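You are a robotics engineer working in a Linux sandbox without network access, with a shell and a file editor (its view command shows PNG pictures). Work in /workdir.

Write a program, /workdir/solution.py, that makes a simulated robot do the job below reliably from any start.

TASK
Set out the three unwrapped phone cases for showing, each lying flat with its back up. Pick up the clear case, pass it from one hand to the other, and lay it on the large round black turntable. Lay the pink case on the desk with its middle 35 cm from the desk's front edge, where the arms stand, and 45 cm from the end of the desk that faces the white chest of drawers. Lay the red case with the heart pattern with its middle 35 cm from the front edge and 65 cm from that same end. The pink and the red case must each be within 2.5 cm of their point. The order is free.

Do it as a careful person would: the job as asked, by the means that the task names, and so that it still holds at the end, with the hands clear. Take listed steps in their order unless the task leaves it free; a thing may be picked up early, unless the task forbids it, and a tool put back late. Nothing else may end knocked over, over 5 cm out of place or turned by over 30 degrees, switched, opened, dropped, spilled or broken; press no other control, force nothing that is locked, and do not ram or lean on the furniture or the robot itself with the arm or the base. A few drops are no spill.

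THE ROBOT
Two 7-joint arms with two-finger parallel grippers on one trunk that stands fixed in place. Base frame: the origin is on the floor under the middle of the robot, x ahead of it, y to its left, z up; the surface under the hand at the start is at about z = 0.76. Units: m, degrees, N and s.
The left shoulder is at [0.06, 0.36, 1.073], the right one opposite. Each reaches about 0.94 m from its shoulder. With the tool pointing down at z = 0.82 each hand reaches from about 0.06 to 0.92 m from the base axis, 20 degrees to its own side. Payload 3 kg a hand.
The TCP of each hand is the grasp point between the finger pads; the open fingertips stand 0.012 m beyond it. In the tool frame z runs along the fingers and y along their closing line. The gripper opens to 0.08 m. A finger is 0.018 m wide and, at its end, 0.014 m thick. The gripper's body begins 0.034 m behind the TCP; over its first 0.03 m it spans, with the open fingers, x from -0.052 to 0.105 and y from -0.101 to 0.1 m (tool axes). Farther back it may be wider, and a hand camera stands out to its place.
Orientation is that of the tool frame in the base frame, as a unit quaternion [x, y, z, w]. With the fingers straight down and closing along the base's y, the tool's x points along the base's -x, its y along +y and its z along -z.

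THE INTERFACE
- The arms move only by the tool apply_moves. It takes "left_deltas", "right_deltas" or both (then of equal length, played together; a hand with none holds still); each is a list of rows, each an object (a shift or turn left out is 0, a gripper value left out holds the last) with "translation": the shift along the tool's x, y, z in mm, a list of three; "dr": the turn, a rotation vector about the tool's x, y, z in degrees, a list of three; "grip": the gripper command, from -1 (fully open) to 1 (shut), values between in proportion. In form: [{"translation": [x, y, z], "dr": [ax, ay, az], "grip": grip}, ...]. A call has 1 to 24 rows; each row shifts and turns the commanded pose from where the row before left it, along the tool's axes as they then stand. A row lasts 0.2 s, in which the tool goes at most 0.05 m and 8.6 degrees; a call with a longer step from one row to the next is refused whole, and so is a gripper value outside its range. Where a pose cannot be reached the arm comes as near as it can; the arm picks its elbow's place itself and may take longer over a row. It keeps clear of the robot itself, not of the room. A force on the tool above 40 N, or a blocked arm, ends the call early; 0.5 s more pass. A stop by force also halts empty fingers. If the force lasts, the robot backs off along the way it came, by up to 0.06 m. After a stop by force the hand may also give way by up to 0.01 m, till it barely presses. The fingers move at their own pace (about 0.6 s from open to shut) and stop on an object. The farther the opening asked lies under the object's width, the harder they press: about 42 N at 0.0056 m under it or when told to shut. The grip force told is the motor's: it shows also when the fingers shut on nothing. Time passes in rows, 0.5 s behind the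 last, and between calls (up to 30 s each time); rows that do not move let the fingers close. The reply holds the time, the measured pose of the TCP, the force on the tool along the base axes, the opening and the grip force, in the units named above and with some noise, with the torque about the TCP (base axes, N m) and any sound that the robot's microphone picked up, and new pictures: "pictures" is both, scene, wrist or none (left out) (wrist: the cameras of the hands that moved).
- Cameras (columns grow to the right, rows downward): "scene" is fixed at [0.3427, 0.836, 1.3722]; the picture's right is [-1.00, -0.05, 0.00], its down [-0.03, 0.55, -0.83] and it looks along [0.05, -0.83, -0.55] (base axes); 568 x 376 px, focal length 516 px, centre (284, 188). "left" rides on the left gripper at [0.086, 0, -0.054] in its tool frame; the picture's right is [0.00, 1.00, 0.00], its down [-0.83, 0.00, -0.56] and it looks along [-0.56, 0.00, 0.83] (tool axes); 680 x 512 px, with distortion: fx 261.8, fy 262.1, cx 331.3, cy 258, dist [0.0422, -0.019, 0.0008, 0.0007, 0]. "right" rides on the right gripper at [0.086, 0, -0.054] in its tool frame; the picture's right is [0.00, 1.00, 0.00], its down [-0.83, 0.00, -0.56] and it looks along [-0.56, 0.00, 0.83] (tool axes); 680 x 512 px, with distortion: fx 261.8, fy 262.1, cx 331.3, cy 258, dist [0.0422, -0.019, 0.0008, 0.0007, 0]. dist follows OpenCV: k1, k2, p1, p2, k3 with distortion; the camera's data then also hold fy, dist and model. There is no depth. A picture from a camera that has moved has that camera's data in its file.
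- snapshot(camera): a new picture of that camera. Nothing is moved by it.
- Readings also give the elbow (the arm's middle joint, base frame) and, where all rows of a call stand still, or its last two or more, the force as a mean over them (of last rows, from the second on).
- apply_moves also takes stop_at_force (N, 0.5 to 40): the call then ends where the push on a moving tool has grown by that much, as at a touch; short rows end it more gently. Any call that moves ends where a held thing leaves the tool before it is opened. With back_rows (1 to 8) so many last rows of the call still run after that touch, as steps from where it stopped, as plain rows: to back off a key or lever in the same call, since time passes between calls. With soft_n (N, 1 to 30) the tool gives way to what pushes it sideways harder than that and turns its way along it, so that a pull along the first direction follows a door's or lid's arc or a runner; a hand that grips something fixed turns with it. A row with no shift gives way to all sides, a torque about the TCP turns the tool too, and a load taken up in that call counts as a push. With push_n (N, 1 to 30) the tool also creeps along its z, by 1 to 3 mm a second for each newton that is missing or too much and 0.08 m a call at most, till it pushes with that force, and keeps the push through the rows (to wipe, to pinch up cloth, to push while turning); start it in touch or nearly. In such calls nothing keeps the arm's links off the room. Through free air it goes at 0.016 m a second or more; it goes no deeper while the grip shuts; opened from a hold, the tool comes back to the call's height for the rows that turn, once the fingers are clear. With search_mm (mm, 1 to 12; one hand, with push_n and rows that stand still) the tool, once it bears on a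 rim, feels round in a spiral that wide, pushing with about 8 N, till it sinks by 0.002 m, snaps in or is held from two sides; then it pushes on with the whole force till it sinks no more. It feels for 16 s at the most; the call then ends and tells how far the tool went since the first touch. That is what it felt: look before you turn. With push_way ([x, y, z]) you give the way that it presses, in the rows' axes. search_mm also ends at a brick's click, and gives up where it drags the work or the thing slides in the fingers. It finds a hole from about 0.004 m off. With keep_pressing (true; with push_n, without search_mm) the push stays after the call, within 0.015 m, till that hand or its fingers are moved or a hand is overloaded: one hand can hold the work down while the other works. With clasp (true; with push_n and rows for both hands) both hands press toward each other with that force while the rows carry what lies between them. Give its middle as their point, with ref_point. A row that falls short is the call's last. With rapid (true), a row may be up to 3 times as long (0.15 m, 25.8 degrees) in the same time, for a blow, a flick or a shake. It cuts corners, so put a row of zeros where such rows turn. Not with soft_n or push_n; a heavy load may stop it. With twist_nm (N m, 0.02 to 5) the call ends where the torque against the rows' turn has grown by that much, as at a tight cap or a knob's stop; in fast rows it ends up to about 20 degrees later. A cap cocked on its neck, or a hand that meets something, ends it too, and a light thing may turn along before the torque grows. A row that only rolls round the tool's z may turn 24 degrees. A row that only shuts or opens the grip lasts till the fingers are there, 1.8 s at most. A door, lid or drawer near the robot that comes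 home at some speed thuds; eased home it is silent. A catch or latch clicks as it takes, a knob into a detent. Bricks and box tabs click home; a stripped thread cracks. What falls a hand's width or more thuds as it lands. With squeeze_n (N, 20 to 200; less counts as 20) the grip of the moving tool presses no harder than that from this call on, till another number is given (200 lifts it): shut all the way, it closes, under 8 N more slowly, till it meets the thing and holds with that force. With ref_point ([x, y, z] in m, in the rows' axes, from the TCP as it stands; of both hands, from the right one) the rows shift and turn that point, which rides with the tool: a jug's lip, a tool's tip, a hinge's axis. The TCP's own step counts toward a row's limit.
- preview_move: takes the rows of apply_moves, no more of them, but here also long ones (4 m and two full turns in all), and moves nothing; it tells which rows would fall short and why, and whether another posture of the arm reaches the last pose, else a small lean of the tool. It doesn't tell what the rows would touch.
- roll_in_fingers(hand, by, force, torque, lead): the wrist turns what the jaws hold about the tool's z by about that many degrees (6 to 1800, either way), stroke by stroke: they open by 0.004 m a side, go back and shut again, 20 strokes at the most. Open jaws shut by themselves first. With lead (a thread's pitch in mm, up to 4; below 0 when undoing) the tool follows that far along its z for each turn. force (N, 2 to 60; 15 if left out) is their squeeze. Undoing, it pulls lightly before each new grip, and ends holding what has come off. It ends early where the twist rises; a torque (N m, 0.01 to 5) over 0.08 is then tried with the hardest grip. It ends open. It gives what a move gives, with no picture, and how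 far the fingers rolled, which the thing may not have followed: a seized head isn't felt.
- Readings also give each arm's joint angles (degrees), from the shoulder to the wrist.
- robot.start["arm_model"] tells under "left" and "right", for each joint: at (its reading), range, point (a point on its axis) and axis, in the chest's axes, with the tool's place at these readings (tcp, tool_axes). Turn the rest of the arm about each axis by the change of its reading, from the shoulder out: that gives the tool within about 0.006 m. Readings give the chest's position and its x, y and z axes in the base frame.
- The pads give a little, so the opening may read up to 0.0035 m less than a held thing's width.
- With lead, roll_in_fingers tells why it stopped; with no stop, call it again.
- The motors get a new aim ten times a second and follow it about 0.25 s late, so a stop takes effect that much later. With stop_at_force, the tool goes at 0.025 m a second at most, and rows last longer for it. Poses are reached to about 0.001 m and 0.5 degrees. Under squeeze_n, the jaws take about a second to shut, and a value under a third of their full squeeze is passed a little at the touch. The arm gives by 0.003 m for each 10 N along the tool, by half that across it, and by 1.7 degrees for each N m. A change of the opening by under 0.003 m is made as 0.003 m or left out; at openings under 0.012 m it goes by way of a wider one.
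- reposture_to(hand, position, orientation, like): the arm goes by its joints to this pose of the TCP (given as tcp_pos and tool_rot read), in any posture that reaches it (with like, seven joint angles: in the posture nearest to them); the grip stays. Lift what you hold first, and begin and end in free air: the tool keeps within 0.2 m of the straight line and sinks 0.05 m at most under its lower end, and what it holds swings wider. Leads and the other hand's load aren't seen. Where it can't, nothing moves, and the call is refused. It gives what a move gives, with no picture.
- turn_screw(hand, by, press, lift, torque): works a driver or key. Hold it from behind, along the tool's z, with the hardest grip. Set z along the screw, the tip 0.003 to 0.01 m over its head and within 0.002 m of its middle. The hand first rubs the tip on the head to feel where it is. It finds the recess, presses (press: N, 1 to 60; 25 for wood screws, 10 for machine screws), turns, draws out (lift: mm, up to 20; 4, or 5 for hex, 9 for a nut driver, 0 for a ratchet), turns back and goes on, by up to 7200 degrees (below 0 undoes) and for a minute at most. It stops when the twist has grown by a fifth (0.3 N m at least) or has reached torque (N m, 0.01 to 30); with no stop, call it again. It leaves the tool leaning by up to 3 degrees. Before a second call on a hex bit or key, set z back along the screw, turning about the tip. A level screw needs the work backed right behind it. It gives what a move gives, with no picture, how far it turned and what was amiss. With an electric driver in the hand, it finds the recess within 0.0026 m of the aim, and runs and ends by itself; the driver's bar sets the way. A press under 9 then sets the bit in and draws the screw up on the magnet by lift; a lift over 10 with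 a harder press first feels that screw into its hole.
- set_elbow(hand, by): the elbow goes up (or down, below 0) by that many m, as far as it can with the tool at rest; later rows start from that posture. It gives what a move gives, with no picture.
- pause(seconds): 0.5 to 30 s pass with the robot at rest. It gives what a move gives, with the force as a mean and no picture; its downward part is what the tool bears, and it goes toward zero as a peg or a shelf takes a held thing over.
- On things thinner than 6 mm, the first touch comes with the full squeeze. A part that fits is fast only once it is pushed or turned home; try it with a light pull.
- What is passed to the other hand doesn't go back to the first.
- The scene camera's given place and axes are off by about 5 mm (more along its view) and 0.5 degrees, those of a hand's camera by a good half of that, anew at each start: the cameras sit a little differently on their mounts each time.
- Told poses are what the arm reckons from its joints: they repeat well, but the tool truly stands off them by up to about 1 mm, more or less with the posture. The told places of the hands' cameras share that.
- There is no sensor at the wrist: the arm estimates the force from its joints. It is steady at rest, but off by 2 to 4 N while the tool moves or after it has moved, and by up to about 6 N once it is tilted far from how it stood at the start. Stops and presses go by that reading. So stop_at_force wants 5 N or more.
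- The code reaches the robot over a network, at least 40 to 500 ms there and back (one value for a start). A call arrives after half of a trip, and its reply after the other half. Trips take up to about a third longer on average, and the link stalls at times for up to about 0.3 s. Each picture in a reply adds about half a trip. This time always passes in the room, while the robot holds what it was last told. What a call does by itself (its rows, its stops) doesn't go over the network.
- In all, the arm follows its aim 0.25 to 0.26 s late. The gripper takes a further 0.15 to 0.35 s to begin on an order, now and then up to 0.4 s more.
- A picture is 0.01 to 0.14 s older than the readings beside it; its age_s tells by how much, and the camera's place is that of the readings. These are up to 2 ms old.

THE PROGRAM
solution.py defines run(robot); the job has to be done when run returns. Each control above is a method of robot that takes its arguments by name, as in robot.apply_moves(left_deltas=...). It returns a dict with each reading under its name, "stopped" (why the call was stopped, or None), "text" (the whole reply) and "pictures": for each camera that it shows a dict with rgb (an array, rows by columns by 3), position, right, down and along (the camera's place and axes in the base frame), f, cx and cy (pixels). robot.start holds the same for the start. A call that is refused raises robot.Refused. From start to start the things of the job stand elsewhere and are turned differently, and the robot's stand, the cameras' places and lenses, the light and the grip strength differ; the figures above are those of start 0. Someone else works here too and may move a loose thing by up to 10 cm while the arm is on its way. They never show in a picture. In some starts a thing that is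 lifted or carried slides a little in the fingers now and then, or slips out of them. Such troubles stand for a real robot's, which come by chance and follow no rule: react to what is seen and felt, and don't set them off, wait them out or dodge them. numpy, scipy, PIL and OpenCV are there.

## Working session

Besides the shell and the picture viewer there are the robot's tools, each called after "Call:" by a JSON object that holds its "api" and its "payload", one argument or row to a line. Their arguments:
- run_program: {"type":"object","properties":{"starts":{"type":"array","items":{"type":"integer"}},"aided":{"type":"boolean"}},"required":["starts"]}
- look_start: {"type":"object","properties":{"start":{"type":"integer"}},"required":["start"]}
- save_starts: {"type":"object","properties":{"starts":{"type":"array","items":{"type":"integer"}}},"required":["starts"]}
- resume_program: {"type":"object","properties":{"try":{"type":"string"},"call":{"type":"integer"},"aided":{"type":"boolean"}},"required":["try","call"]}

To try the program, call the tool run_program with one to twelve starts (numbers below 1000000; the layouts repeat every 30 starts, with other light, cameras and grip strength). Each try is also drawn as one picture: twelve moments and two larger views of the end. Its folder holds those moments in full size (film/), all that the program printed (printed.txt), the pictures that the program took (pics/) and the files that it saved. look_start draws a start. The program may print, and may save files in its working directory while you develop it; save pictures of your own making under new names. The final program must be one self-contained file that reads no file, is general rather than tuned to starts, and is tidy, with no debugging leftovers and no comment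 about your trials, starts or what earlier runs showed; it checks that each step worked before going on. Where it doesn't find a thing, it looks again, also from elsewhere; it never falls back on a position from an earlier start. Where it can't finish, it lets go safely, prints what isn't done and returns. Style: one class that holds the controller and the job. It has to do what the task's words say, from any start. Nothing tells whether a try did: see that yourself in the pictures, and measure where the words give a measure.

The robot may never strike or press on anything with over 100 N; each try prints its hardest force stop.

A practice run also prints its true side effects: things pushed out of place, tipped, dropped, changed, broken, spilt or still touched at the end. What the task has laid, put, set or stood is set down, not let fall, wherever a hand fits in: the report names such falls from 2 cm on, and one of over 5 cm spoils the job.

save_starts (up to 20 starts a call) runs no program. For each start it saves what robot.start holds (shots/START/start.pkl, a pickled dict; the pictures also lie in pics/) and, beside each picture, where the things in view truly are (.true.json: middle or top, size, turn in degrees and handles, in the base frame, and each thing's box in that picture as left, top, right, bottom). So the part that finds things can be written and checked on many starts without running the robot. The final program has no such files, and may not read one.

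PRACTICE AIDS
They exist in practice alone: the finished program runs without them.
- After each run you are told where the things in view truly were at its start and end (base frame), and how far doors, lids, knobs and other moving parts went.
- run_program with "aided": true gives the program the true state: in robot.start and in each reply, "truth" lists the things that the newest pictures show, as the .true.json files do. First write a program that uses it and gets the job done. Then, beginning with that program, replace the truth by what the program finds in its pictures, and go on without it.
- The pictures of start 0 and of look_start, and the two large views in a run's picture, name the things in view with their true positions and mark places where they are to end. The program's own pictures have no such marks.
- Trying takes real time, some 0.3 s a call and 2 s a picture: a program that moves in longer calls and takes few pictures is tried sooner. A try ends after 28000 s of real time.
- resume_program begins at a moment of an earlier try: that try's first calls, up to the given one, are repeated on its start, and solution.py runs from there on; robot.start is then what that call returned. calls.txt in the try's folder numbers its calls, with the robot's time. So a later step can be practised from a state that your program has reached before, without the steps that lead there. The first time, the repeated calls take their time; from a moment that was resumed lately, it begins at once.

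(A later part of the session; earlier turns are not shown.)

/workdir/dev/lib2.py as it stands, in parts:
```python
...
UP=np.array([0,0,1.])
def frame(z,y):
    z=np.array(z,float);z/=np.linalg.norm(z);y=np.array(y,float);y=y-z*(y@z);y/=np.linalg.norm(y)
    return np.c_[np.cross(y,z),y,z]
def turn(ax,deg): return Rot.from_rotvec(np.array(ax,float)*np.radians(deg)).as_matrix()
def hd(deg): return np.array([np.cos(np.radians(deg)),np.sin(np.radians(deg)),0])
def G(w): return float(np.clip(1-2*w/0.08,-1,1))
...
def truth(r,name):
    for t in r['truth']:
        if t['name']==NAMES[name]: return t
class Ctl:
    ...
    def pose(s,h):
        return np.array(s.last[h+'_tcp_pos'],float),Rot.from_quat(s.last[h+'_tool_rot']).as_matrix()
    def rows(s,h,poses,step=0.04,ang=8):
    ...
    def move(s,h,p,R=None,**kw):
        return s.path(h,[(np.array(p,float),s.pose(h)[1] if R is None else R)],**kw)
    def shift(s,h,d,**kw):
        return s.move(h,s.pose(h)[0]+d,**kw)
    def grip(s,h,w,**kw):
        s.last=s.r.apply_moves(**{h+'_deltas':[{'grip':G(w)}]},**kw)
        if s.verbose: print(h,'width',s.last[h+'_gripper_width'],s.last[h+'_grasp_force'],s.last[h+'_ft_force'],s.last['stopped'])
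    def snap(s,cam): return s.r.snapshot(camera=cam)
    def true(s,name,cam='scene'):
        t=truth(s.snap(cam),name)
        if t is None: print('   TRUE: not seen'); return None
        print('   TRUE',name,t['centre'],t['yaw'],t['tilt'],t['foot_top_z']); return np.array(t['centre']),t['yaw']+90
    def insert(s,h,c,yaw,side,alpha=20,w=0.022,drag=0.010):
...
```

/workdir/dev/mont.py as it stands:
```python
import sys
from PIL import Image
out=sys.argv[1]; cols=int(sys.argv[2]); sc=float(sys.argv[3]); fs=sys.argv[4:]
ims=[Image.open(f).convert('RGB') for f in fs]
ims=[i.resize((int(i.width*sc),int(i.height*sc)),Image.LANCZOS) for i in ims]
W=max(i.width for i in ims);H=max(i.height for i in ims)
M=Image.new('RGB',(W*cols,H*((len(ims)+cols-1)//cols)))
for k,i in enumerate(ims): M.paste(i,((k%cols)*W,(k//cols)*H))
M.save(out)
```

```bash
cd /workdir; grep -E "####|TRUE|width" runs/007_start0/printed.txt | cut -c1-100 | paste - - - - - - | sed 's/#### //g;s/\t/ | /g' | cut -c1-260; grep -n -B3 -A3 "40" runs/007_start0/printed.txt | grep -i -E "stopped" | grep -v "changed by" | head
```

```text
---- trial 0 0 0 | wedge depth 3.4 heel off 0.3 | tip z 0.7604 | right width 0.013 42.0 [-0.6, 1.5, -0.2] None | right width 0.0191 0.1 [0.2, 1.7, 2.2] None |    TRUE pink [0.397, -0.061, 0.766] -90.0 0 [0.76, 0.772]
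---- trial 2 0 0 | wedge depth 3.2 heel off -0.0 | tip z 0.7606 | right width 0.0133 41.1 [0.7, 0.9, 1.3] None | right width 0.0191 0.1 [0.3, 1.1, -0.2] None |    TRUE pink [0.398, -0.06, 0.766] -90.0 0 [0.76, 0.772]
---- trial -2 0 0 | wedge depth 4.9 heel off -0.6 | tip z 0.7602 | right width 0.013 41.6 [0.7, 0.5, 1.2] None | right width 0.0191 0.0 [-0.7, 1.6, 0.6] None |    TRUE pink [0.398, -0.061, 0.766] -90.0 0 [0.76, 0.772]
---- trial 4 0 0 | wedge depth 2.5 heel off -0.8 | tip z 0.7605 | right width 0.0133 41.6 [1.1, -0.2, 1.5] None | right width 0.0191 0.0 [1.1, 0.2, -1.6] None |    TRUE pink [0.397, -0.061, 0.766] -90.0 0 [0.76, 0.772]
---- trial -4 0 0 | wedge depth 4.6 heel off 0.4 | tip z 0.7605 | right width 0.013 41.7 [0.8, 1.8, 0.0] None | right width 0.0191 0.1 [1.1, 1.5, 1.3] None |    TRUE pink [0.396, -0.06, 0.766] -90.0 0 [0.76, 0.772]
---- trial 0 3 0 | wedge depth 3.4 heel off 0.3 | tip z 0.7605 | right width 0.0133 42.0 [-1.3, 0.8, 1.0] None | right width 0.0191 0.1 [-0.5, 2.0, 0.0] None |    TRUE pink [0.397, -0.064, 0.766] -90.0 0 [0.76, 0.772]
---- trial 0 -3 0 | wedge depth 3.6 heel off 0.0 | tip z 0.7605 | right width 0.013 41.9 [0.3, -0.6, 1.0] None | right width 0.0191 0.0 [0.4, 1.0, -0.2] None |    TRUE pink [0.398, -0.058, 0.766] -90.0 0 [0.76, 0.772]
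---- trial 2 2 4 | wedge depth 2.7 heel off 0.2 | tip z 0.7721 | right width 0.0 31.7 [-0.8, 3.1, -0.3] None | right width 0.0191 0.1 [-1.4, 1.0, 0.6] None |    TRUE pink [0.392, -0.058, 0.766] -90.0 0 [0.76, 0.772]
---- trial -2 -2 -4 | wedge depth 4.7 heel off -0.2 | tip z 0.7604 | right width 0.013 41.4 [0.2, 0.3, 0.6] None | right width 0.0191 0.1 [-0.6, 0.3, 0.6] None |    TRUE pink [0.397, -0.06, 0.766] -90.0 0 [0.76, 0.772]
---- trial 0 5 0 | wedge depth 3.7 heel off -0.1 | tip z 0.7604 | right width 0.013 41.6 [-0.3, 0.8, 2.8] None | right width 0.0191 0.0 [1.2, -0.5, 0.1] None |    TRUE pink [0.397, -0.064, 0.766] -90.0 0 [0.76, 0.772]
---- trial 0 -5 0 | wedge depth 0.2 heel off -0.0 | tip z 0.7717 | right width 0.0 32.9 [0.3, 0.1, 1.1] None | right width 0.0191 0.0 [0.1, 2.1, -0.4] None |    TRUE pink [0.397, -0.063, 0.766] -90.0 0 [0.76, 0.772]
128: right [ 0.4528 -0.0667  0.7724] err [ 0.7 -1.2  2.4] 0.1 F [-0.1, 1.0, 1.0] q [-2, 32, 33, 134, -44, 24, -18] w 0.022 stopped in row 5 (right hand): the force on the tool passed its limit at 40 N (the reading
```

```bash
cd /workdir; sed -n 128p runs/007_start0/printed.txt; cat > dev/e5.py <<'E'
def axes(az,slope):
    a=hd(az); t=np.radians(slope)
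    return a*np.cos(t)-UP*np.sin(t), a*np.sin(t)+UP*np.cos(t)
def run(robot):
    c=Ctl(robot)
    t=truth(robot.start,'clear'); cl=np.array(t['centre']); yaw=t['yaw']+90
    tt=np.array(truth(robot.start,'tt')['top'])
    sd=-1
    c.move('right',[0.45,-0.33,1.0])
    c.move('left',[cl[0]+0.05,cl[1],0.9],frame(-UP,-sd*hd(yaw)))
    c.insert('left',cl,yaw,sd)
    c.shift('left',0.0012*UP)
    c.grip('left',0)
    c.shift('left',0.03*UP,step=0.01)
    c.true('clear')
    es,en=axes(90,30); el=np.cross(en,es)
    C=np.array([0.5,0.0,0.86])
    pL=C+0.067*es+0.0075*en-0.0055*el
    c.move('left',[pL[0],pL[1],0.83],frame(-UP,-sd*hd(90)))
    c.move('left',pL,frame(-en,-sd*es))
    c.snap('left'); c.true('clear')
    RR=frame(es,en); pR=C-0.0715*es
    c.move('right',pR-0.07*es,RR,grip=G(0.05))
    c.snap('right')
    c.move('right',pR,RR,step=0.01,stop_at_force=6)
    c.snap('right')
    c.grip('right',0)
    c.snap('right'); c.true('clear')
    c.grip('left',0.019)
    c.move('left',c.pose('left')[0]+0.035*en,step=0.01)
    c.move('left',[0.5,0.3,1.0],frame(-UP,-sd*hd(90)))
    c.snap('right'); c.true('clear')
    az=30
    es,en=axes(az,28)
    far=tt+0.055*hd(az)+0.001*UP
    p=far-(0.136-0.003)*es+0.006*en
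    c.move('right',p+0.03*UP,frame(es,en))
    c.snap('right'); c.true('clear')
    c.move('right',p,frame(es,en),step=0.01)
    c.snap('right'); c.true('clear')
    for w in (0.02,0.04,0.08):
        c.grip('right',w); c.true('clear')
    c.snap('right')
E
cat dev/lib2.py dev/e5.py > solution.py
```

```text
 right [ 0.4528 -0.0667  0.7724] err [ 0.7 -1.2  2.4] 0.1 F [-0.1, 1.0, 1.0] q [-2, 32, 33, 134, -44, 24, -18] w 0.022 stopped in row 5 (right hand): the force on the tool passed its limit at 40 N (the reading
```

Call:
{"api": "run_program", "payload": {
  "starts": [0],
  "aided": true
}}

```text
start 0: the program ran to its end; ended at 58 s after 40 calls; force stops 0; side effects: turntable was pushed out of place; case clear is still touched; picture: runs/008_start0/film.png
truly, at the start (base frame, m): clear argyle phone case middle [0.33, 0.045, 0.766], turned -90.0 degrees; turntable top [0.76, -0.195, 0.799], turned -90.0 degrees; pink argyle phone case middle [0.394, -0.061, 0.766], turned -90.0 degrees; right side of the desk top [0.59, -0.05, 0.76], turned -90.0 degrees; red heart phone case middle [0.379, 0.254, 0.766], turned -90.0 degrees; desk middle [0.571, 0.45, 0.38], turned -90.0 degrees; microfibre cloth middle [0.544, -0.252, 0.761], its own corners [[0.468, -0.186, 0.761], [0.479, -0.324, 0.761], [0.616, -0.317, 0.761], [0.605, -0.18, 0.761]], 100% lying open; spray pump middle [0.525, -0.435, 0.891], slid to -0.0 (shut 0.0, open 0.006); printer 7 key middle [0.666, -0.358, 0.813], slid to -0.0 (shut 0.0, open 0.002); turntable power key middle [0.682, -0.195, 0.776], slid to -0.0 (shut 0.0, open 0.002); printer 4 key middle [0.691, -0.358, 0.813], slid to -0.0 (shut 0.0, open 0.002); printer 8 key middle [0.666, -0.386, 0.813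], slid to -0.0 (shut 0.0, open 0.002); printer 1 key middle [0.716, -0.358, 0.813], slid to -0.0 (shut 0.0, open 0.002); printer 5 key middle [0.691, -0.386, 0.813], slid to -0.0 (shut 0.0, open 0.002); screen cleaner spray middle [0.525, -0.435, 0.819], turned -90.0 degrees; printer 9 key middle [0.666, -0.414, 0.813], slid to -0.0 (shut 0.0, open 0.002)
truly, at the end (base frame, m): clear argyle phone case middle [0.744, -0.201, 0.804], turned -55.0 degrees; turntable top [0.856, -0.281, 0.799], turned -95.0 degrees; pink argyle phone case middle [0.394, -0.061, 0.766], turned -90.0 degrees; right side of the desk top [0.59, -0.05, 0.76], turned -90.0 degrees; red heart phone case middle [0.379, 0.254, 0.766], turned -90.0 degrees; desk middle [0.571, 0.45, 0.38], turned -90.0 degrees; printer 4 key middle [0.7, -0.37, 0.813], slid to -0.0 (shut 0.0, open 0.002); printer 7 key middle [0.675, -0.366, 0.813], slid to -0.0 (shut 0.0, open 0.002); printer 1 key middle [0.724, -0.373, 0.813], slid to -0.0 (shut 0.0, open 0.002); turntable platter middle [0.856, -0.281, 0.796], turned to -64.2 degrees (shut 0.0, open 360.0); printer 5 key middle [0.696, -0.397, 0.813], slid to -0.0 (shut 0.0, open 0.002); printer 8 key middle [0.671, -0.394, 0.813], slid to -0.0 (shut 0.0, open 0.002); display turntable middle [0.856, -0.281, 0.775], turned -31.0 degrees; printer 2 key middle [0.72, -0.401, 0.813], slid to -0.0 (shut 0.0, open 0.002); turntable power key middle [0.816, -0.348, 0.776], slid to -0.0 (shut 0.0, open 0.002); microfibre cloth middle [0.544, -0.252, 0.761], its own corners [[0.468, -0.186, 0.761], [0.479, -0.324, 0.761], [0.616, -0.317, 0.761], [0.605, -0.18, 0.761]], 100% lying open
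truly, parts that move: spray pump slides from 0 (shut) to 6 (open) mm: -0 at the start, -0 to -0 on the way, -0 at the end; printer 7 key slides from 0 (shut) to 2 (open) mm: -0 at the start, -0 to -0 on the way, -0 at the end; turntable power key slides from 0 (shut) to 2 (open) mm: -0 at the start, -0 to -0 on the way, -0 at the end; printer 4 key slides from 0 (shut) to 2 (open) mm: -0 at the start, -0 to -0 on the way, -0 at the end; printer 8 key slides from 0 (shut) to 2 (open) mm: -0 at the start, -0 to -0 on the way, -0 at the end; printer 1 key slides from 0 (shut) to 2 (open) mm: -0 at the start, -0 to -0 on the way, -0 at the end; printer 5 key slides from 0 (shut) to 2 (open) mm: -0 at the start, -0 to -0 on the way, -0 at the end; printer 9 key slides from 0 (shut) to 2 (open) mm: -0 at the start, -0 to -0 on the way, -0 at the end
0.1 -0.1  3.5] 0.2 F [0.2, 0.7, 0.8] q [48, 22, -9, 141, -76, 9, 24] w 0.0216 stopped in row 7 (left hand): the force on the tool changed by as much as was asked; the c
#### wedge depth 3.5 heel off 0.0
 left [0.3939 0.0392 0.7815] err [0.4 0.3 0.3] 0.3 F [0.9, 0.7, 1.4] q [18, 24, 21, 142, -29, 18, -25] w 0.0216 
 left [0.3941 0.0393 0.7726] err [0.2 0.1 2.6] 0.2 F [0.2, 0.7, 1.4] q [19, 25, 20, 141, -30, 17, -24] w 0.0216 stopped in row 6 (left hand): the force on the tool changed by as much as was asked; the c
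#### tip z 0.7606
 left [0.3941 0.0392 0.7736] err [ 0.  -0.1 -0.2] 0.2 F [0.1, 0.9, 1.2] q [19, 25, 20, 141, -30, 17, -24] w 0.0216 
left width 0.013 41.9 [0.2, 1.3, 1.3] None
 left [0.394  0.0394 0.8039] err [-0.1  0.1  0.3] 0.2 F [0.7, 0.1, 0.5] q [15, 20, 24, 143, -25, 21, -28] w 0.013 
   TRUE clear [0.326, 0.044, 0.798] -90.0 2 [0.79, 0.806]
 left [0.5053 0.0613 0.8293] err [-0.2 -0.5 -0.7] 0.4 F [-0.7, -0.6, 0.5] q [25, 22, 8, 130, -6, 28, 38] w 0.013 
 left [0.506  0.0617 0.8335] err [ 0.5 -0.1  0.5] 0.3 F [-0.7, 0.8, -0.7] q [-17, 30, 47, 137, 33, 11, -8] w 0.013 
   TRUE clear [0.502, 0.002, 0.863] 0.0 33 [0.818, 0.908]
 right [ 0.5005 -0.1224  0.9319] err [0.5 0.1 1.1] 0.2 F [-1.0, 0.0, 1.2] q [24, 7, -10, 140, 84, 59, -52] w 0.05 
 right [ 0.499  -0.0618  0.8956] err [-1.   0.1 -0.1] 0.2 F [-0.7, -0.4, 0.6] q [27, 15, -6, 136, 94, 55, -56] w 0.05 
right width 0.0104 42.1 [-2.8, 1.8, 4.3] None
   TRUE clear [0.501, 0.0, 0.86] 0.0 31 [0.817, 0.903]
left width 0.0191 0.1 [0.1, 0.4, 0.1] None
 left [0.5055 0.0796 0.8628] err [ 0.   0.3 -1. ] 0.0 F [0.8, 0.4, -0.6] q [-23, 24, 52, 139, 36, 16, -9] w 0.0191 
 left [0.5006 0.3001 1.001 ] err [0.6 0.1 1. ] 0.2 F [0.2, 0.2, 0.3] q [-34, -16, 42, 143, 14, 50, -3] w 0.0191 
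   TRUE clear [0.502, -0.032, 0.83] 0.0 65 [0.76, 0.9]
 right [ 0.7076 -0.2253  0.8971] err [-0.8 -0.5 -0.6] 0.7 F [-1.9, 2.5, 1.3] q [22, 26, -12, 117, 141, 31, -59] w 0.0068 
   TRUE clear [0.732, -0.207, 0.832] -56.0 65 [0.759, 0.905]
 right [ 0.7092 -0.225   0.8711] err [ 0.8 -0.2  3.4] 1.4 F [-2.4, -1.0, 8.2] q [24, 30, -14, 117, 145, 36, -63] w 0.0083 
   TRUE clear [0.751, -0.198, 0.819] -56.0 46 [0.76, 0.878]
right width 0.0202 0.2 [1.3, -0.4, 0.7] None
   TRUE clear [0.749, -0.198, 0.816] -55.0 45 [0.76, 0.873]
right width 0.0403 0.0 [1.2, -0.5, 0.7] None
   TRUE clear [0.747, -0.199, 0.812] -55.0 40 [0.76, 0.865]
right width 0.0799 0.2 [1.2, -0.3, 0.7] None
   TRUE clear [0.744, -0.201, 0.804] -55.0 32 [0.76, 0.848]
```

```bash
cd /workdir/runs/008_start0; cat calls.txt | paste - - - - ; cd pics; ls *.png | tr '\n' ' '; python3 - <<'E'
from PIL import Image
import glob
fs=sorted(glob.glob('*_right.png'))[1:]
L=sorted(glob.glob('*_left.png'))[1:]
M=Image.new('RGB',(1680,1080))
for k,f in enumerate((L+fs)[:9]):
    im=Image.open(f)
    im=im.crop((190,220,470,400)).resize((560,360),Image.LANCZOS) if 1<=k<=4 else im.resize((478,360))
    M.paste(im,((k%3)*560,(k//3)*360))
M.save('/workdir/dev/o.png')
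E
```

```text
1 1.6 s apply_moves	2 4.9 s apply_moves	3 6.5 s apply_moves	4 7.6 s apply_moves
5 9.9 s apply_moves	6 12.8 s apply_moves	7 15.1 s apply_moves	8 16.2 s apply_moves
9 17.7 s apply_moves	10 19.4 s apply_moves	11 19.9 s snapshot	12 23.4 s apply_moves
13 25.1 s apply_moves	14 25.6 s snapshot	15 26.2 s snapshot	16 29.0 s apply_moves
17 29.4 s snapshot	18 33.3 s apply_moves	19 33.8 s snapshot	20 35.9 s apply_moves
21 36.3 s snapshot	22 37.0 s snapshot	23 38.7 s apply_moves	24 40.5 s apply_moves
25 42.8 s apply_moves	26 43.2 s snapshot	27 43.9 s snapshot	28 46.6 s apply_moves
29 47.0 s snapshot	30 47.7 s snapshot	31 49.4 s apply_moves	32 49.8 s snapshot
33 50.5 s snapshot	34 52.5 s apply_moves	35 52.9 s snapshot	36 54.7 s apply_moves
37 55.1 s snapshot	38 56.9 s apply_moves	39 57.3 s snapshot	40 57.9 s snapshot
000_left.png 000_right.png 000_scene.png 014_scene.png 018_left.png 019_scene.png 021_right.png 024_right.png 026_right.png 027_scene.png 032_right.png 033_scene.png 035_right.png 036_scene.png 038_right.png 039_scene.png 041_scene.png 043_scene.png 045_scene.png 046_right.png 
```

View /workdir/dev/o.png

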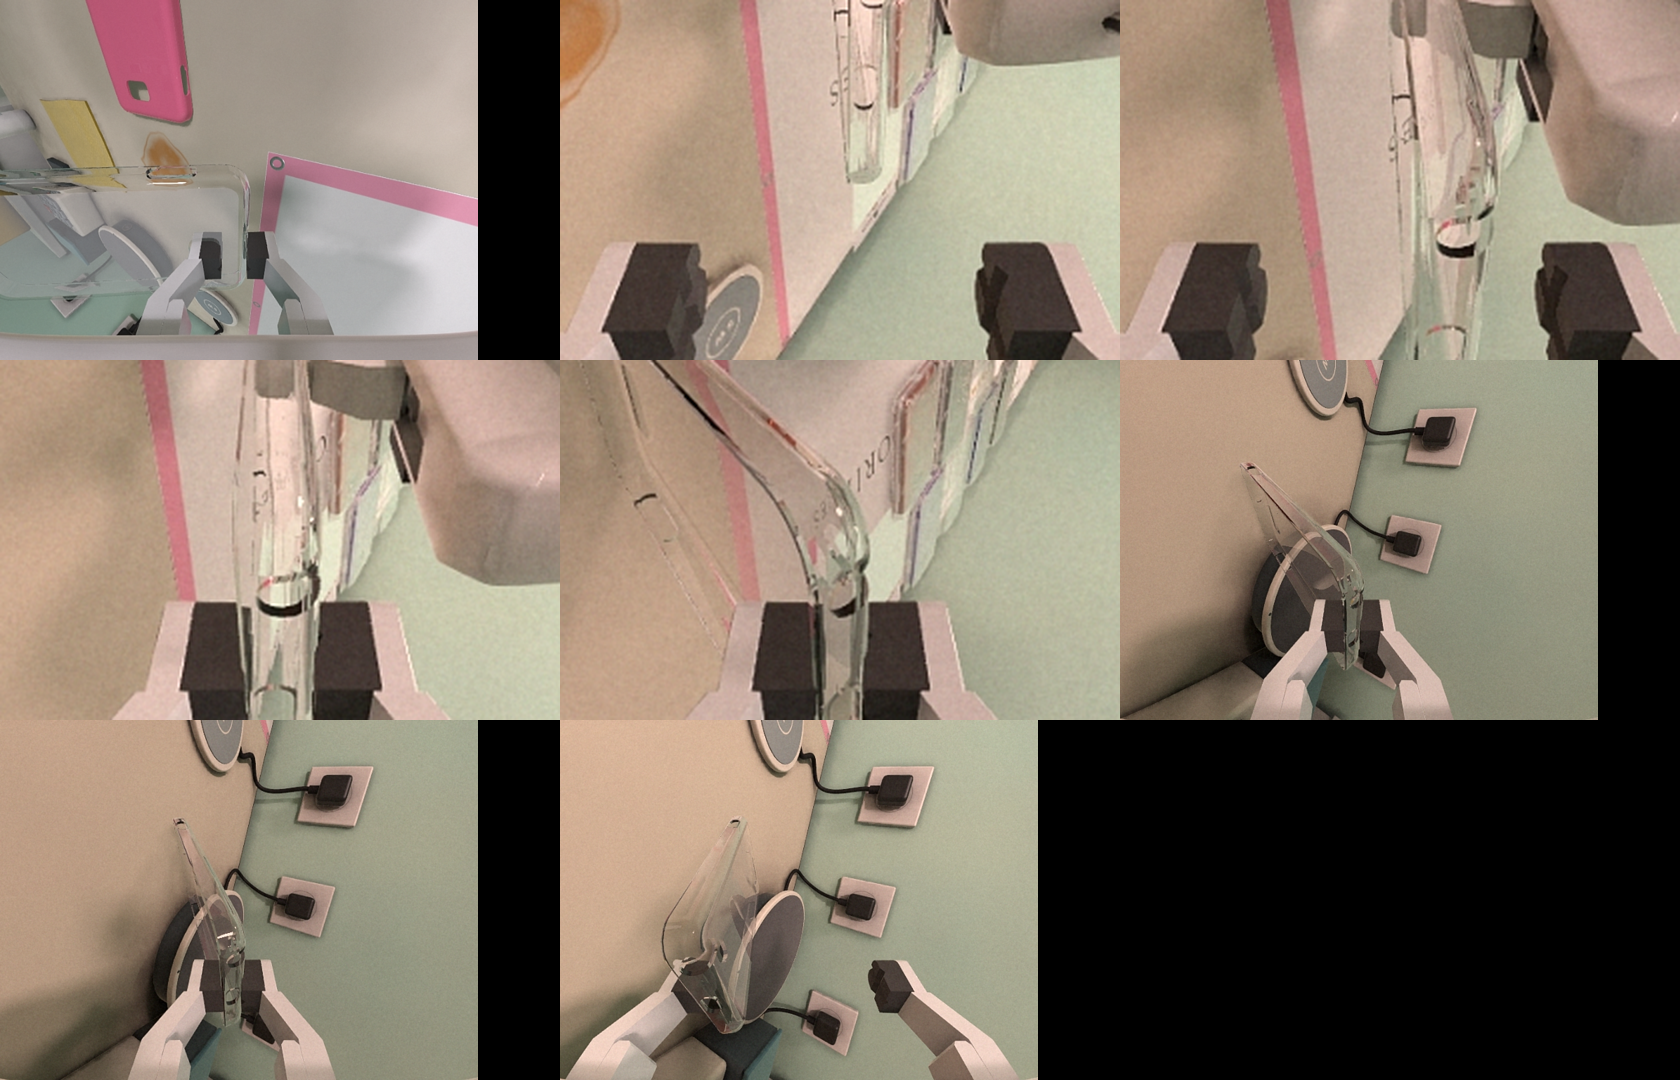

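```bash
cd /workdir; cat > dev/e6.py <<'E'
def axes(az,slope):
    a=hd(az); t=np.radians(slope)
    return a*np.cos(t)-UP*np.sin(t), a*np.sin(t)+UP*np.cos(t)
def run(robot):
    c=Ctl(robot); c.verbose=False
    sd=-1
    es,en=axes(90,30); el=np.cross(en,es)
    c.shift('left',0.05*UP)
    C=np.array([0.501,0.0,0.91])
    pL,RL=c.pose('left')
    # (s from the end, l, heading offset)
    tests=[(0.006,0.036,0),(0.006,-0.036,0),(0.003,0.039,0),(0.008,0.037,-20),(0.012,0.0,0),(0.02,0,0),(0.028,0,0)]
    first=True
    for s,l,a in tests:
        print('#### test',s,l,a)
        z=turn(en,a)@es
        RR=frame(z,en); pR=C+(-0.0745+s)*es+l*el
        if first: c.move('right',pR-0.07*z,RR,grip=G(0.04)); first=False
        c.move('right',pR-0.03*z,RR)
        c.move('right',pR,RR,step=0.01)
        c.grip('right',0)
        print(' both',c.last['right_gripper_width'],c.last['right_ft_force'],c.last['right_wrist_torque'],c.last['left_wrist_torque'])
        c.grip('left',0.019)
        c.last=robot.pause(seconds=2)
        print(' left open',c.last['right_gripper_width'],c.last['right_ft_force'],c.last['right_wrist_torque'],c.last['left_ft_force'])
        c.true('clear')
        c.grip('left',0)
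        c.grip('right',0.04)
        c.move('right',pR-0.04*z,RR)
        c.true('clear')
E
cat dev/lib2.py dev/e6.py > solution.py
```

```text
(no output)
```

Call:
{"api": "resume_program", "payload": {
  "try": "runs/008_start0",
  "call": 13,
  "aided": true
}}

```text
start 0: the program ran to its end; ended at 133 s after 72 calls; force stops 0; side effects: case clear was dropped, not set down; clear argyle phone case was let fall 14 cm into its place; picture: runs/009_start0/film.png
truly, at the start (base frame, m): clear argyle phone case middle [0.33, 0.045, 0.766], turned -90.0 degrees; turntable top [0.76, -0.195, 0.799], turned -90.0 degrees; pink argyle phone case middle [0.394, -0.061, 0.766], turned -90.0 degrees; right side of the desk top [0.59, -0.05, 0.76], turned -90.0 degrees; red heart phone case middle [0.379, 0.254, 0.766], turned -90.0 degrees; desk middle [0.571, 0.45, 0.38], turned -90.0 degrees; microfibre cloth middle [0.544, -0.252, 0.761], its own corners [[0.468, -0.186, 0.761], [0.479, -0.324, 0.761], [0.616, -0.317, 0.761], [0.605, -0.18, 0.761]], 100% lying open; spray pump middle [0.525, -0.435, 0.891], slid to -0.0 (shut 0.0, open 0.006); printer 7 key middle [0.666, -0.358, 0.813], slid to -0.0 (shut 0.0, open 0.002); turntable power key middle [0.682, -0.195, 0.776], slid to -0.0 (shut 0.0, open 0.002); printer 4 key middle [0.691, -0.358, 0.813], slid to -0.0 (shut 0.0, open 0.002); printer 8 key middle [0.666, -0.386, 0.813], slid to -0.0 (shut 0.0, open 0.002); printer 1 key middle [0.716, -0.358, 0.813], slid to -0.0 (shut 0.0, open 0.002); printer 5 key middle [0.691, -0.386, 0.813], slid to -0.0 (shut 0.0, open 0.002); screen cleaner spray middle [0.525, -0.435, 0.819], turned -90.0 degrees; printer 9 key middle [0.666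, -0.414, 0.813], slid to -0.0 (shut 0.0, open 0.002)
truly, at the end (base frame, m): clear argyle phone case middle [0.633, -0.017, 0.766], turned -136.0 degrees; turntable top [0.76, -0.195, 0.799], turned -90.0 degrees; pink argyle phone case middle [0.394, -0.061, 0.766], turned -90.0 degrees; right side of the desk top [0.59, -0.05, 0.76], turned -90.0 degrees; red heart phone case middle [0.379, 0.254, 0.766], turned -90.0 degrees; desk middle [0.571, 0.45, 0.38], turned -90.0 degrees; microfibre cloth middle [0.544, -0.252, 0.761], its own corners [[0.468, -0.186, 0.761], [0.479, -0.324, 0.761], [0.616, -0.317, 0.761], [0.605, -0.18, 0.761]], 100% lying open; turntable platter middle [0.76, -0.195, 0.796], turned to -0.0 degrees (shut 0.0, open 360.0); wireless charging pad middle [0.8, -0.02, 0.764], turned -90.0 degrees; display turntable middle [0.76, -0.195, 0.775], turned -90.0 degrees; red flower phone case middle [0.716, 0.308, 0.767], turned -84.0 degrees; red flower case bag middle [0.713, 0.307, 0.767]; volume up key middle [0.493, 0.434, 0.764], slid to -0.0 (shut 0.0, open 0.001); volume down key middle [0.481, 0.434, 0.764], slid to -0.0 (shut 0.0, open 0.001); price label printer middle [0.72, -0.4, 0.794], turned -90.0 degrees; wireless charging pad cord middle [0.915, -0.018, 0.786]
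truly, parts that move: spray pump slides from 0 (shut) to 6 (open) mm: -0 at the start, -0 to -0 on the way, -0 at the end; printer 7 key slides from 0 (shut) to 2 (open) mm: -0 at the start, -0 to -0 on the way, -0 at the end; turntable power key slides from 0 (shut) to 2 (open) mm: -0 at the start, -0 to -0 on the way, -0 at the end; printer 4 key slides from 0 (shut) to 2 (open) mm: -0 at the start, -0 to -0 on the way, -0 at the end; printer 8 key slides from 0 (shut) to 2 (open) mm: -0 at the start, -0 to -0 on the way, -0 at the end; printer 1 key slides from 0 (shut) to 2 (open) mm: -0 at the start, -0 to -0 on the way, -0 at the end; printer 5 key slides from 0 (shut) to 2 (open) mm: -0 at the start, -0 to -0 on the way, -0 at the end; printer 9 key slides from 0 (shut) to 2 (open) mm: -0 at the start, -0 to -0 on the way, -0 at the end
#### test 0.006 0.036 0
 both 0.0108 [-1.6, 1.7, 3.4] [-0.28, -0.33, 0.08] [0.24, 0.21, 0.05]
 left open 0.0108 [-0.8, -0.9, 3.9] [-0.33, -0.23, 0.16] [1.3, 2.8, -2.9]
   TRUE clear [0.501, -0.001, 0.91] 0.0 31 [0.867, 0.953]
   TRUE clear [0.501, 0.001, 0.911] 0.0 33 [0.866, 0.957]
#### test 0.006 -0.036 0
 both 0.0112 [-0.4, 2.0, 2.4] [-0.3, -0.04, -0.02] [0.12, -0.03, 0.16]
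 left open 0.0112 [-2.3, -0.8, 4.2] [-0.19, -0.05, -0.02] [0.5, 2.2, -2.9]
   TRUE clear [0.502, -0.001, 0.909] 1.0 31 [0.866, 0.952]
   TRUE clear [0.501, 0.001, 0.91] 1.0 32 [0.866, 0.955]
#### test 0.003 0.039 0
 both 0.0112 [-0.9, 0.5, 3.0] [-0.23, -0.33, 0.24] [0.14, 0.36, 0.08]
 left open 0.0108 [-1.0, -1.0, 3.6] [-0.29, -0.12, 0.14] [0.7, 3.5, -1.8]
   TRUE clear [0.502, -0.002, 0.908] 0.0 31 [0.863, 0.952]
   TRUE clear [0.502, -0.001, 0.908] 0.0 32 [0.863, 0.953]
#### test 0.008 0.037 -20
 both 0.0108 [0.5, 0.5, 0.7] [-0.3, -0.11, 0.44] [-0.02, 0.18, 0.05]
 left open 0.0108 [-1.6, -2.3, 1.6] [-0.3, -0.08, 0.27] [0.0, 3.0, -1.4]
   TRUE clear [0.502, -0.002, 0.908] -1.0 31 [0.862, 0.953]
   TRUE clear [0.502, -0.001, 0.908] -1.0 32 [0.862, 0.953]
#### test 0.012 0.0 0
 both 0.0014 [-1.1, 1.4, 2.8] [-0.15, -0.21, 0.04] [0.14, 0.08, 0.04]
 left open 0.0014 [-0.1, -0.4, 3.2] [-0.09, -0.31, 0.06] [-0.6, 2.0, -1.9]
   TRUE clear [0.502, -0.003, 0.906] 0.0 30 [0.863, 0.949]
   TRUE clear [0.633, -0.017, 0.767] -136.0 179 [0.76, 0.774]
#### test 0.02 0 0
 both 0.0 [-1.8, 2.0, 1.8] [-0.48, -0.4, 0.01] [-0.21, 0.16, -0.23]
 left open 0.0 [-1.7, 1.9, 1.9] [-0.48, -0.4, 0.02] [0.0, 1.2, 0.0]
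   TRUE clear [0.633, -0.017, 0.766] -136.0 180 [0.76, 0.772]
   TRUE clear [0.633, -0.017, 0.766] -136.0 180 [0.76, 0.772]
#### test 0.028 0 0
 both 0.0 [-1.5, 2.0, 3.1] [-0.56, -0.32, 0.09] [-0.17, 0.1, -0.2]
 left open 0.0 [-1.4, 1.9, 3.1] [-0.56, -0.31, 0.11] [0.1, 0.2, 0.3]
   TRUE clear [0.633, -0.017, 0.766] -136.0 180 [0.76, 0.772]
   TRUE clear [0.633, -0.017, 0.766] -136.0 180 [0.76, 0.772]
```

```bash
cd /workdir; cat > dev/e7.py <<'E'
def axes(az,slope):
    a=hd(az); t=np.radians(slope)
    return a*np.cos(t)-UP*np.sin(t), a*np.sin(t)+UP*np.cos(t)
def run(robot):
    c=Ctl(robot)
    sd=-1
    tt=np.array([0.76,-0.195,0.799])
    es,en=axes(90,30); el=np.cross(en,es)
    C=np.array([0.501,0.0,0.86])
    gs,gl=0.005,0.037
    RR=frame(es,en); pR=C+(-0.0745+gs)*es+gl*el
    c.move('right',pR-0.07*es,RR,grip=G(0.04))
    c.snap('right')
    c.move('right',pR,RR,step=0.015)
    c.grip('right',0)
    c.grip('left',0.019)
    c.move('left',c.pose('left')[0]+0.035*en,step=0.01)
    c.move('left',[0.5,0.3,1.0],frame(-UP,-sd*hd(90)))
    c.true('clear')
    az=42; th=27; off=0.013
    a=hd(az); es,en=axes(az,th); el=np.cross(en,es)
    far=tt+(0.0745-off)*a+0.001*UP
    L=0.149-gs
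    p=far-L*es+0.006*en+gl*el
    c.shift('right',0.04*UP)
    c.move('right',p+0.03*UP,frame(es,en))
    c.snap('right'); c.true('clear')
    c.move('right',p,frame(es,en),step=0.01)
    c.snap('right'); c.true('clear')
    c.grip('right',0.04); c.true('clear')
    c.grip('right',0.08); c.true('clear')
    c.snap('right')
    # rim rides on the lower pad
    phi0=th-np.degrees(np.arctan(0.034/0.149))
    pad=np.array([0,-0.04,-gs])
    for k in range(1,5):
        phi=phi0*(1-k/4); t2=th+(43-th)*k/4
        rim=far-0.149*axes(az,phi)[0]+gl*el
        R=frame(*axes(az,t2))
        c.move('right',rim-R@pad,R,step=0.004); c.true('clear')
    c.snap('right')
    c.shift('right',-0.003*UP-0.003*a); c.true('clear')
    c.shift('right',-0.03*a,step=0.006); c.true('clear')
    c.snap('right')
    c.shift('right',0.08*UP-0.02*a); c.true('clear')
    c.move('left',[0.6,0.02,0.88],frame(-UP,hd(90-50))); c.snap('left')
E
cat dev/lib2.py dev/e7.py > solution.py
```

```text
(no output)
```

Call:
{"api": "resume_program", "payload": {
  "try": "runs/008_start0",
  "call": 13,
  "aided": true
}}

```text
start 0: the program ran to its end; ended at 73 s after 38 calls; force stops 1, the hardest at 44 N; side effects: none; picture: runs/010_start0/film.png
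truly, at the start (base frame, m): clear argyle phone case middle [0.33, 0.045, 0.766], turned -90.0 degrees; turntable top [0.76, -0.195, 0.799], turned -90.0 degrees; pink argyle phone case middle [0.394, -0.061, 0.766], turned -90.0 degrees; right side of the desk top [0.59, -0.05, 0.76], turned -90.0 degrees; red heart phone case middle [0.379, 0.254, 0.766], turned -90.0 degrees; desk middle [0.571, 0.45, 0.38], turned -90.0 degrees; microfibre cloth middle [0.544, -0.252, 0.761], its own corners [[0.468, -0.186, 0.761], [0.479, -0.324, 0.761], [0.616, -0.317, 0.761], [0.605, -0.18, 0.761]], 100% lying open; spray pump middle [0.525, -0.435, 0.891], slid to -0.0 (shut 0.0, open 0.006); printer 7 key middle [0.666, -0.358, 0.813], slid to -0.0 (shut 0.0, open 0.002); turntable power key middle [0.682, -0.195, 0.776], slid to -0.0 (shut 0.0, open 0.002); printer 4 key middle [0.691, -0.358, 0.813], slid to -0.0 (shut 0.0, open 0.002); printer 8 key middle [0.666, -0.386, 0.813], slid to -0.0 (shut 0.0, open 0.002); printer 1 key middle [0.716, -0.358, 0.813], slid to -0.0 (shut 0.0, open 0.002); printer 5 key middle [0.691, -0.386, 0.813], slid to -0.0 (shut 0.0, open 0.002); screen cleaner spray middle [0.525, -0.435, 0.819], turned -90.0 degrees; printer 9 key middle [0.666, -0.414, 0.813], slid to -0.0 (shut 0.0, open 0.002)
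truly, at the end (base frame, m): clear argyle phone case middle [0.757, -0.199, 0.805], turned -51.0 degrees; turntable top [0.76, -0.195, 0.799], turned -91.0 degrees; pink argyle phone case middle [0.394, -0.061, 0.766], turned -90.0 degrees; right side of the desk top [0.59, -0.05, 0.76], turned -90.0 degrees; red heart phone case middle [0.379, 0.254, 0.766], turned -90.0 degrees; desk middle [0.571, 0.45, 0.38], turned -90.0 degrees; turntable power key middle [0.682, -0.195, 0.776], slid to -0.0 (shut 0.0, open 0.002); printer 4 key middle [0.691, -0.358, 0.813], slid to -0.0 (shut 0.0, open 0.002); printer 1 key middle [0.716, -0.358, 0.813], slid to -0.0 (shut 0.0, open 0.002); turntable platter middle [0.76, -0.195, 0.796], turned to -1.4 degrees (shut 0.0, open 360.0); printer 5 key middle [0.691, -0.386, 0.813], slid to -0.0 (shut 0.0, open 0.002); display turntable middle [0.76, -0.195, 0.775], turned -90.0 degrees; printer 2 key middle [0.716, -0.386, 0.813], slid to -0.0 (shut 0.0, open 0.002); microfibre cloth middle [0.544, -0.252, 0.761], its own corners [[0.468, -0.186, 0.761], [0.479, -0.324, 0.761], [0.616, -0.317, 0.761], [0.605, -0.18, 0.761]], 100% lying open; printer 6 key middle [0.691, -0.414, 0.813], slid to -0.0 (shut 0.0, open 0.002); printer 3 key middle [0.716, -0.414, 0.813], slid to -0.0 (shut 0.0, open 0.002)
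truly, parts that move: spray pump slides from 0 (shut) to 6 (open) mm: -0 at the start, -0 to -0 on the way, -0 at the end; printer 7 key slides from 0 (shut) to 2 (open) mm: -0 at the start, -0 to -0 on the way, -0 at the end; turntable power key slides from 0 (shut) to 2 (open) mm: -0 at the start, -0 to -0 on the way, -0 at the end; printer 4 key slides from 0 (shut) to 2 (open) mm: -0 at the start, -0 to -0 on the way, -0 at the end; printer 8 key slides from 0 (shut) to 2 (open) mm: -0 at the start, -0 to -0 on the way, -0 at the end; printer 1 key slides from 0 (shut) to 2 (open) mm: -0 at the start, -0 to -0 on the way, -0 at the end; printer 5 key slides from 0 (shut) to 2 (open) mm: -0 at the start, -0 to -0 on the way, -0 at the end; printer 9 key slides from 0 (shut) to 2 (open) mm: -0 at the start, -0 to -0 on the way, -0 at the end
left width 0.0187 0.0 [1.8, 3.5, -2.1] None
 left [0.5053 0.0793 0.8629] err [-0.7 -0.7 -0.5] 0.1 F [0.2, 0.0, -0.5] q [-22, 24, 51, 139, 36, 16, -9] w 0.0191 
 left [0.5002 0.2997 1.0006] err [ 0.2 -0.3  0.6] 0.3 F [0.1, 0.5, 0.4] q [-34, -16, 41, 143, 14, 50, -3] w 0.0191 
   TRUE clear [0.502, -0.001, 0.857] -1.0 32 [0.812, 0.903]
 right [ 0.4634 -0.0606  0.9344] err [ 0.  -0.3 -0.8] 0.1 F [-0.8, 0.4, -1.2] q [31, 5, -8, 143, 93, 53, -52] w 0.0108 
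 right [ 0.6885 -0.2105  0.9021] err [ 0.9 -0.1  1.4] 0.3 F [-0.6, 1.9, 0.2] q [25, 25, -16, 122, 128, 41, -55] w 0.0108 
   TRUE clear [0.759, -0.198, 0.867] -49.0 29 [0.824, 0.909]
 right [ 0.6876 -0.2097  0.8721] err [-0.   0.7  1.4] 0.7 F [1.8, 0.3, 5.0] q [24, 28, -16, 121, 131, 43, -58] w 0.0108 
   TRUE clear [0.759, -0.197, 0.839] -48.0 27 [0.799, 0.879]
right width 0.04 0.1 [0.7, 1.1, 0.9] None
   TRUE clear [0.757, -0.199, 0.832] -48.0 22 [0.799, 0.865]
right width 0.0799 0.2 [0.7, 1.1, 0.9] None
   TRUE clear [0.754, -0.201, 0.823] -48.0 14 [0.799, 0.846]
 right [ 0.6907 -0.2073  0.8586] err [ 0.1  0.4 -0.5] 0.3 F [0.5, -1.5, 2.5] q [25, 30, -15, 118, 128, 39, -54] w 0.0799 
   TRUE clear [0.757, -0.2, 0.818] -49.0 10 [0.799, 0.836]
 right [ 0.6918 -0.2072  0.85  ] err [0.6 0.  1.8] 0.4 F [-1.7, 1.1, 4.9] q [26, 32, -15, 117, 125, 36, -51] w 0.0796 
   TRUE clear [0.757, -0.201, 0.814] -49.0 7 [0.799, 0.828]
 right [ 0.6939 -0.2066  0.8453] err [ 1.9 -0.2  8.2] 0.4 F [2.8, 1.8, 20.1] q [26, 32, -15, 115, 120, 31, -46] w 0.0778 
   TRUE clear [0.759, -0.199, 0.814] -48.0 4 [0.803, 0.824]
 right [ 0.693  -0.2086  0.839 ] err [-0.2 -3.2 13.2] 1.2 F [-1.9, -0.2, 9.0] q [27, 33, -14, 114, 114, 26, -40] w 0.0796 stopped in row 5 (right hand): the force on the tool passed its limit at 44 N (the reading
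   TRUE clear [0.757, -0.199, 0.805] -51.0 0 [0.799, 0.811]
 right [ 0.6911 -0.2105  0.8382] err [0.3 0.1 2.2] 0.7 F [-0.7, 0.0, 10.4] q [27, 33, -14, 114, 116, 27, -42] w 0.0792 
   TRUE clear [0.757, -0.199, 0.805] -51.0 0 [0.799, 0.811]
 right [ 0.6686 -0.2305  0.834 ] err [-0.2  0.1 -4.2] 0.5 F [1.5, 1.4, -0.1] q [26, 30, -15, 119, 118, 29, -46] w 0.0767 
   TRUE clear [0.757, -0.199, 0.805] -51.0 0 [0.799, 0.811]
 right [ 0.6532 -0.2434  0.9139] err [-0.5  0.5 -0.1] 0.1 F [-0.2, 2.0, 1.4] q [26, 18, -15, 126, 106, 26, -36] w 0.0767 
   TRUE clear [0.757, -0.199, 0.805] -51.0 0 [0.799, 0.811]
 left [0.6002 0.0201 0.8812] err [0.2 0.1 1.2] 0.3 F [0.0, -0.9, 0.5] q [-6, 38, 43, 106, -34, 50, 3] w 0.0191
```

```bash
cd /workdir/runs/010_start0/pics; ls *.png | tr '\n' ' '; python3 /workdir/dev/mont.py /workdir/dev/o.png 2 1.15 $(ls *right.png | tail -4 | head -3) $(ls *left.png | tail -1)
```

```text
020_right.png 028_scene.png 031_right.png 032_scene.png 034_right.png 035_scene.png 037_scene.png 039_scene.png 040_right.png 042_scene.png 044_scene.png 046_scene.png 048_scene.png 049_right.png 051_scene.png 053_scene.png 054_right.png 056_scene.png 058_left.png 
```

View /workdir/dev/o.png

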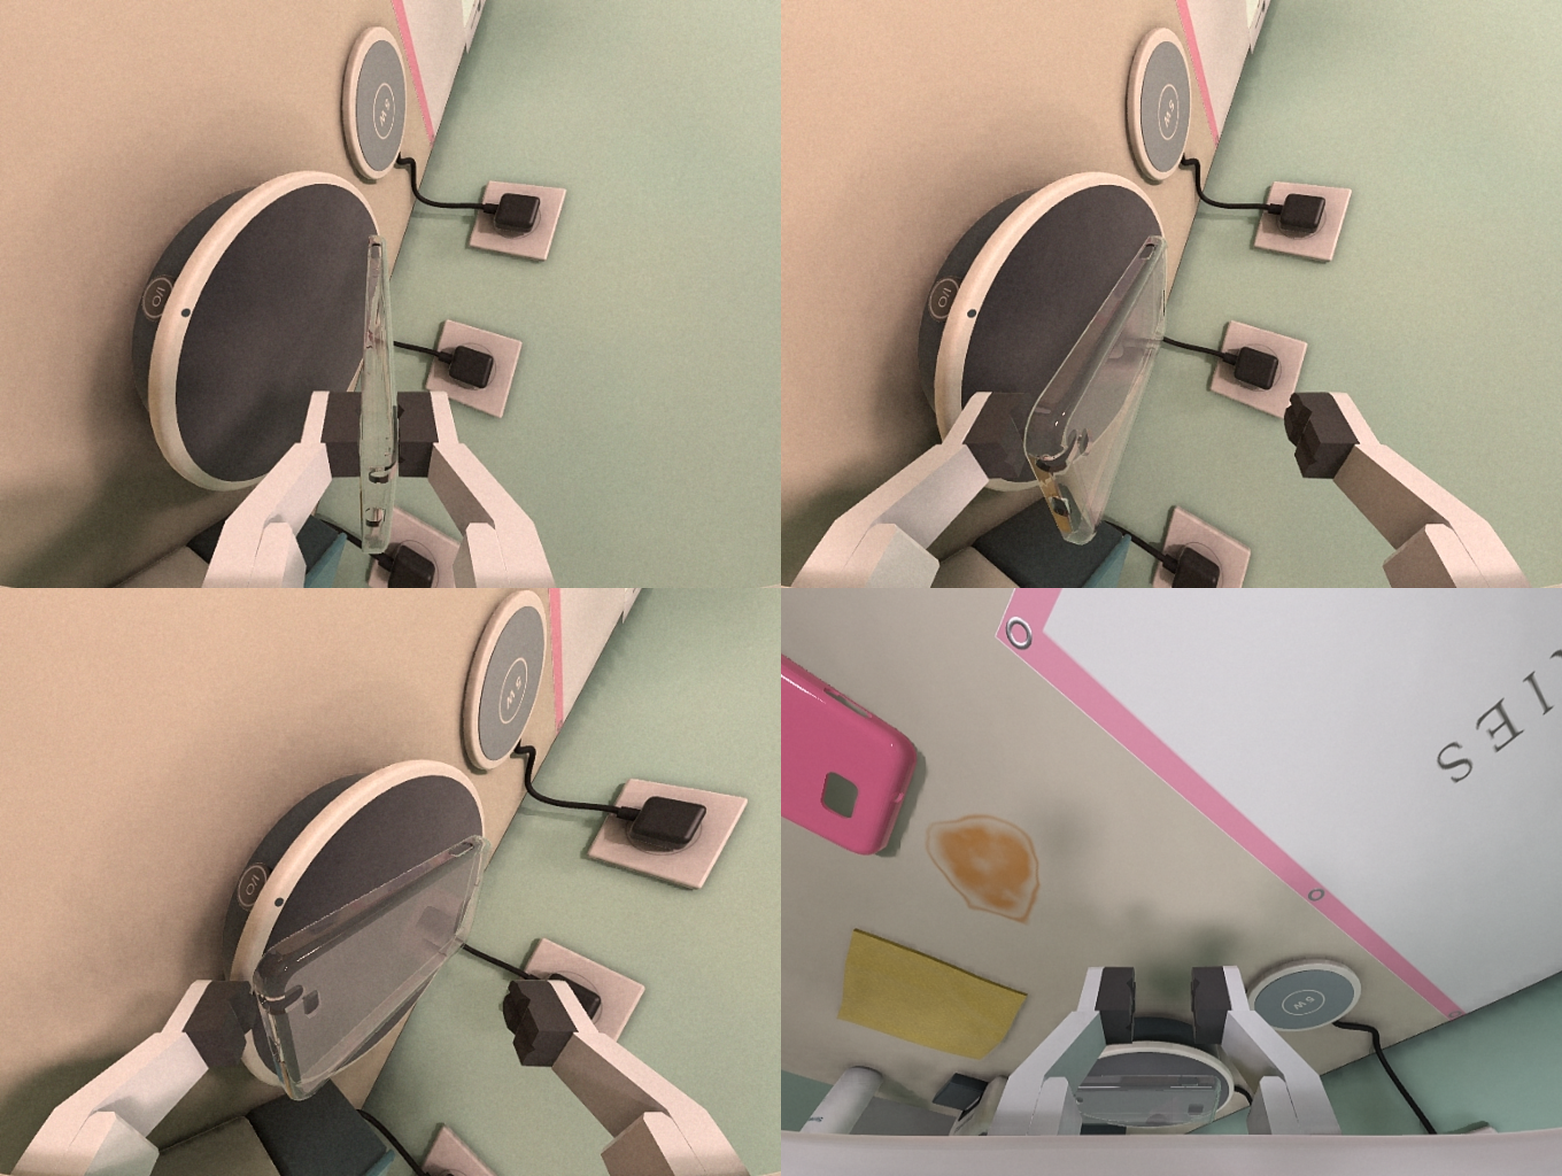

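```bash
cd /workdir; cat > dev/e8.py <<'E'
def long_rows(c,h,poses):
    return c.rows(h,poses,step=10,ang=400)
def run(robot):
    c=Ctl(robot); c.verbose=False
    c.move('left',[0.42,0.42,1.05]); c.move('right',[0.42,-0.42,1.05])
    first=True
    for h,sg in (('right',-1),('left',1)):
      for y in (0.42,0.36,0.3,0.24,0.18):
        line=''
        for x in (0.22,0.25,0.28,0.31,0.34):
          for side in (1,-1):
            es=hd(0); el=np.cross(UP,es)
            R0=frame(-UP,-side*es); R1=turn(el,-20)@R0
            heel=np.array([0,side*(0.025),0.012])
            tgt=np.array([x,sg*y,0.769])+0.0505*es-0.006*el
            poses=[(tgt+0.11*UP,R0),(tgt+0.02*UP-R1@heel,R1),(tgt-R1@heel,R1),(tgt-0.01*es-R1@heel,R1),(tgt-0.012*es-R0@heel-0.008*UP,R0)]
            r=robot.preview_move(**{h+'_deltas':long_rows(c,h,poses)})
            if first: print(r); first=False
            t=r['text']
            if x==0.34 and y==0.18 and side==1: print(r)
            line+=('ok ' if 'short' not in t or 'none' in t.lower() or 'no row' in t.lower() else 'XX ')
            print('   ',h,x,y,side,t.replace('\n',' | ')[:400],file=open('prev.txt','a'))
          line+='| '
        print(h,y,line)
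E
cat dev/lib2.py dev/e8.py > solution.py
```

```text
(no output)
```

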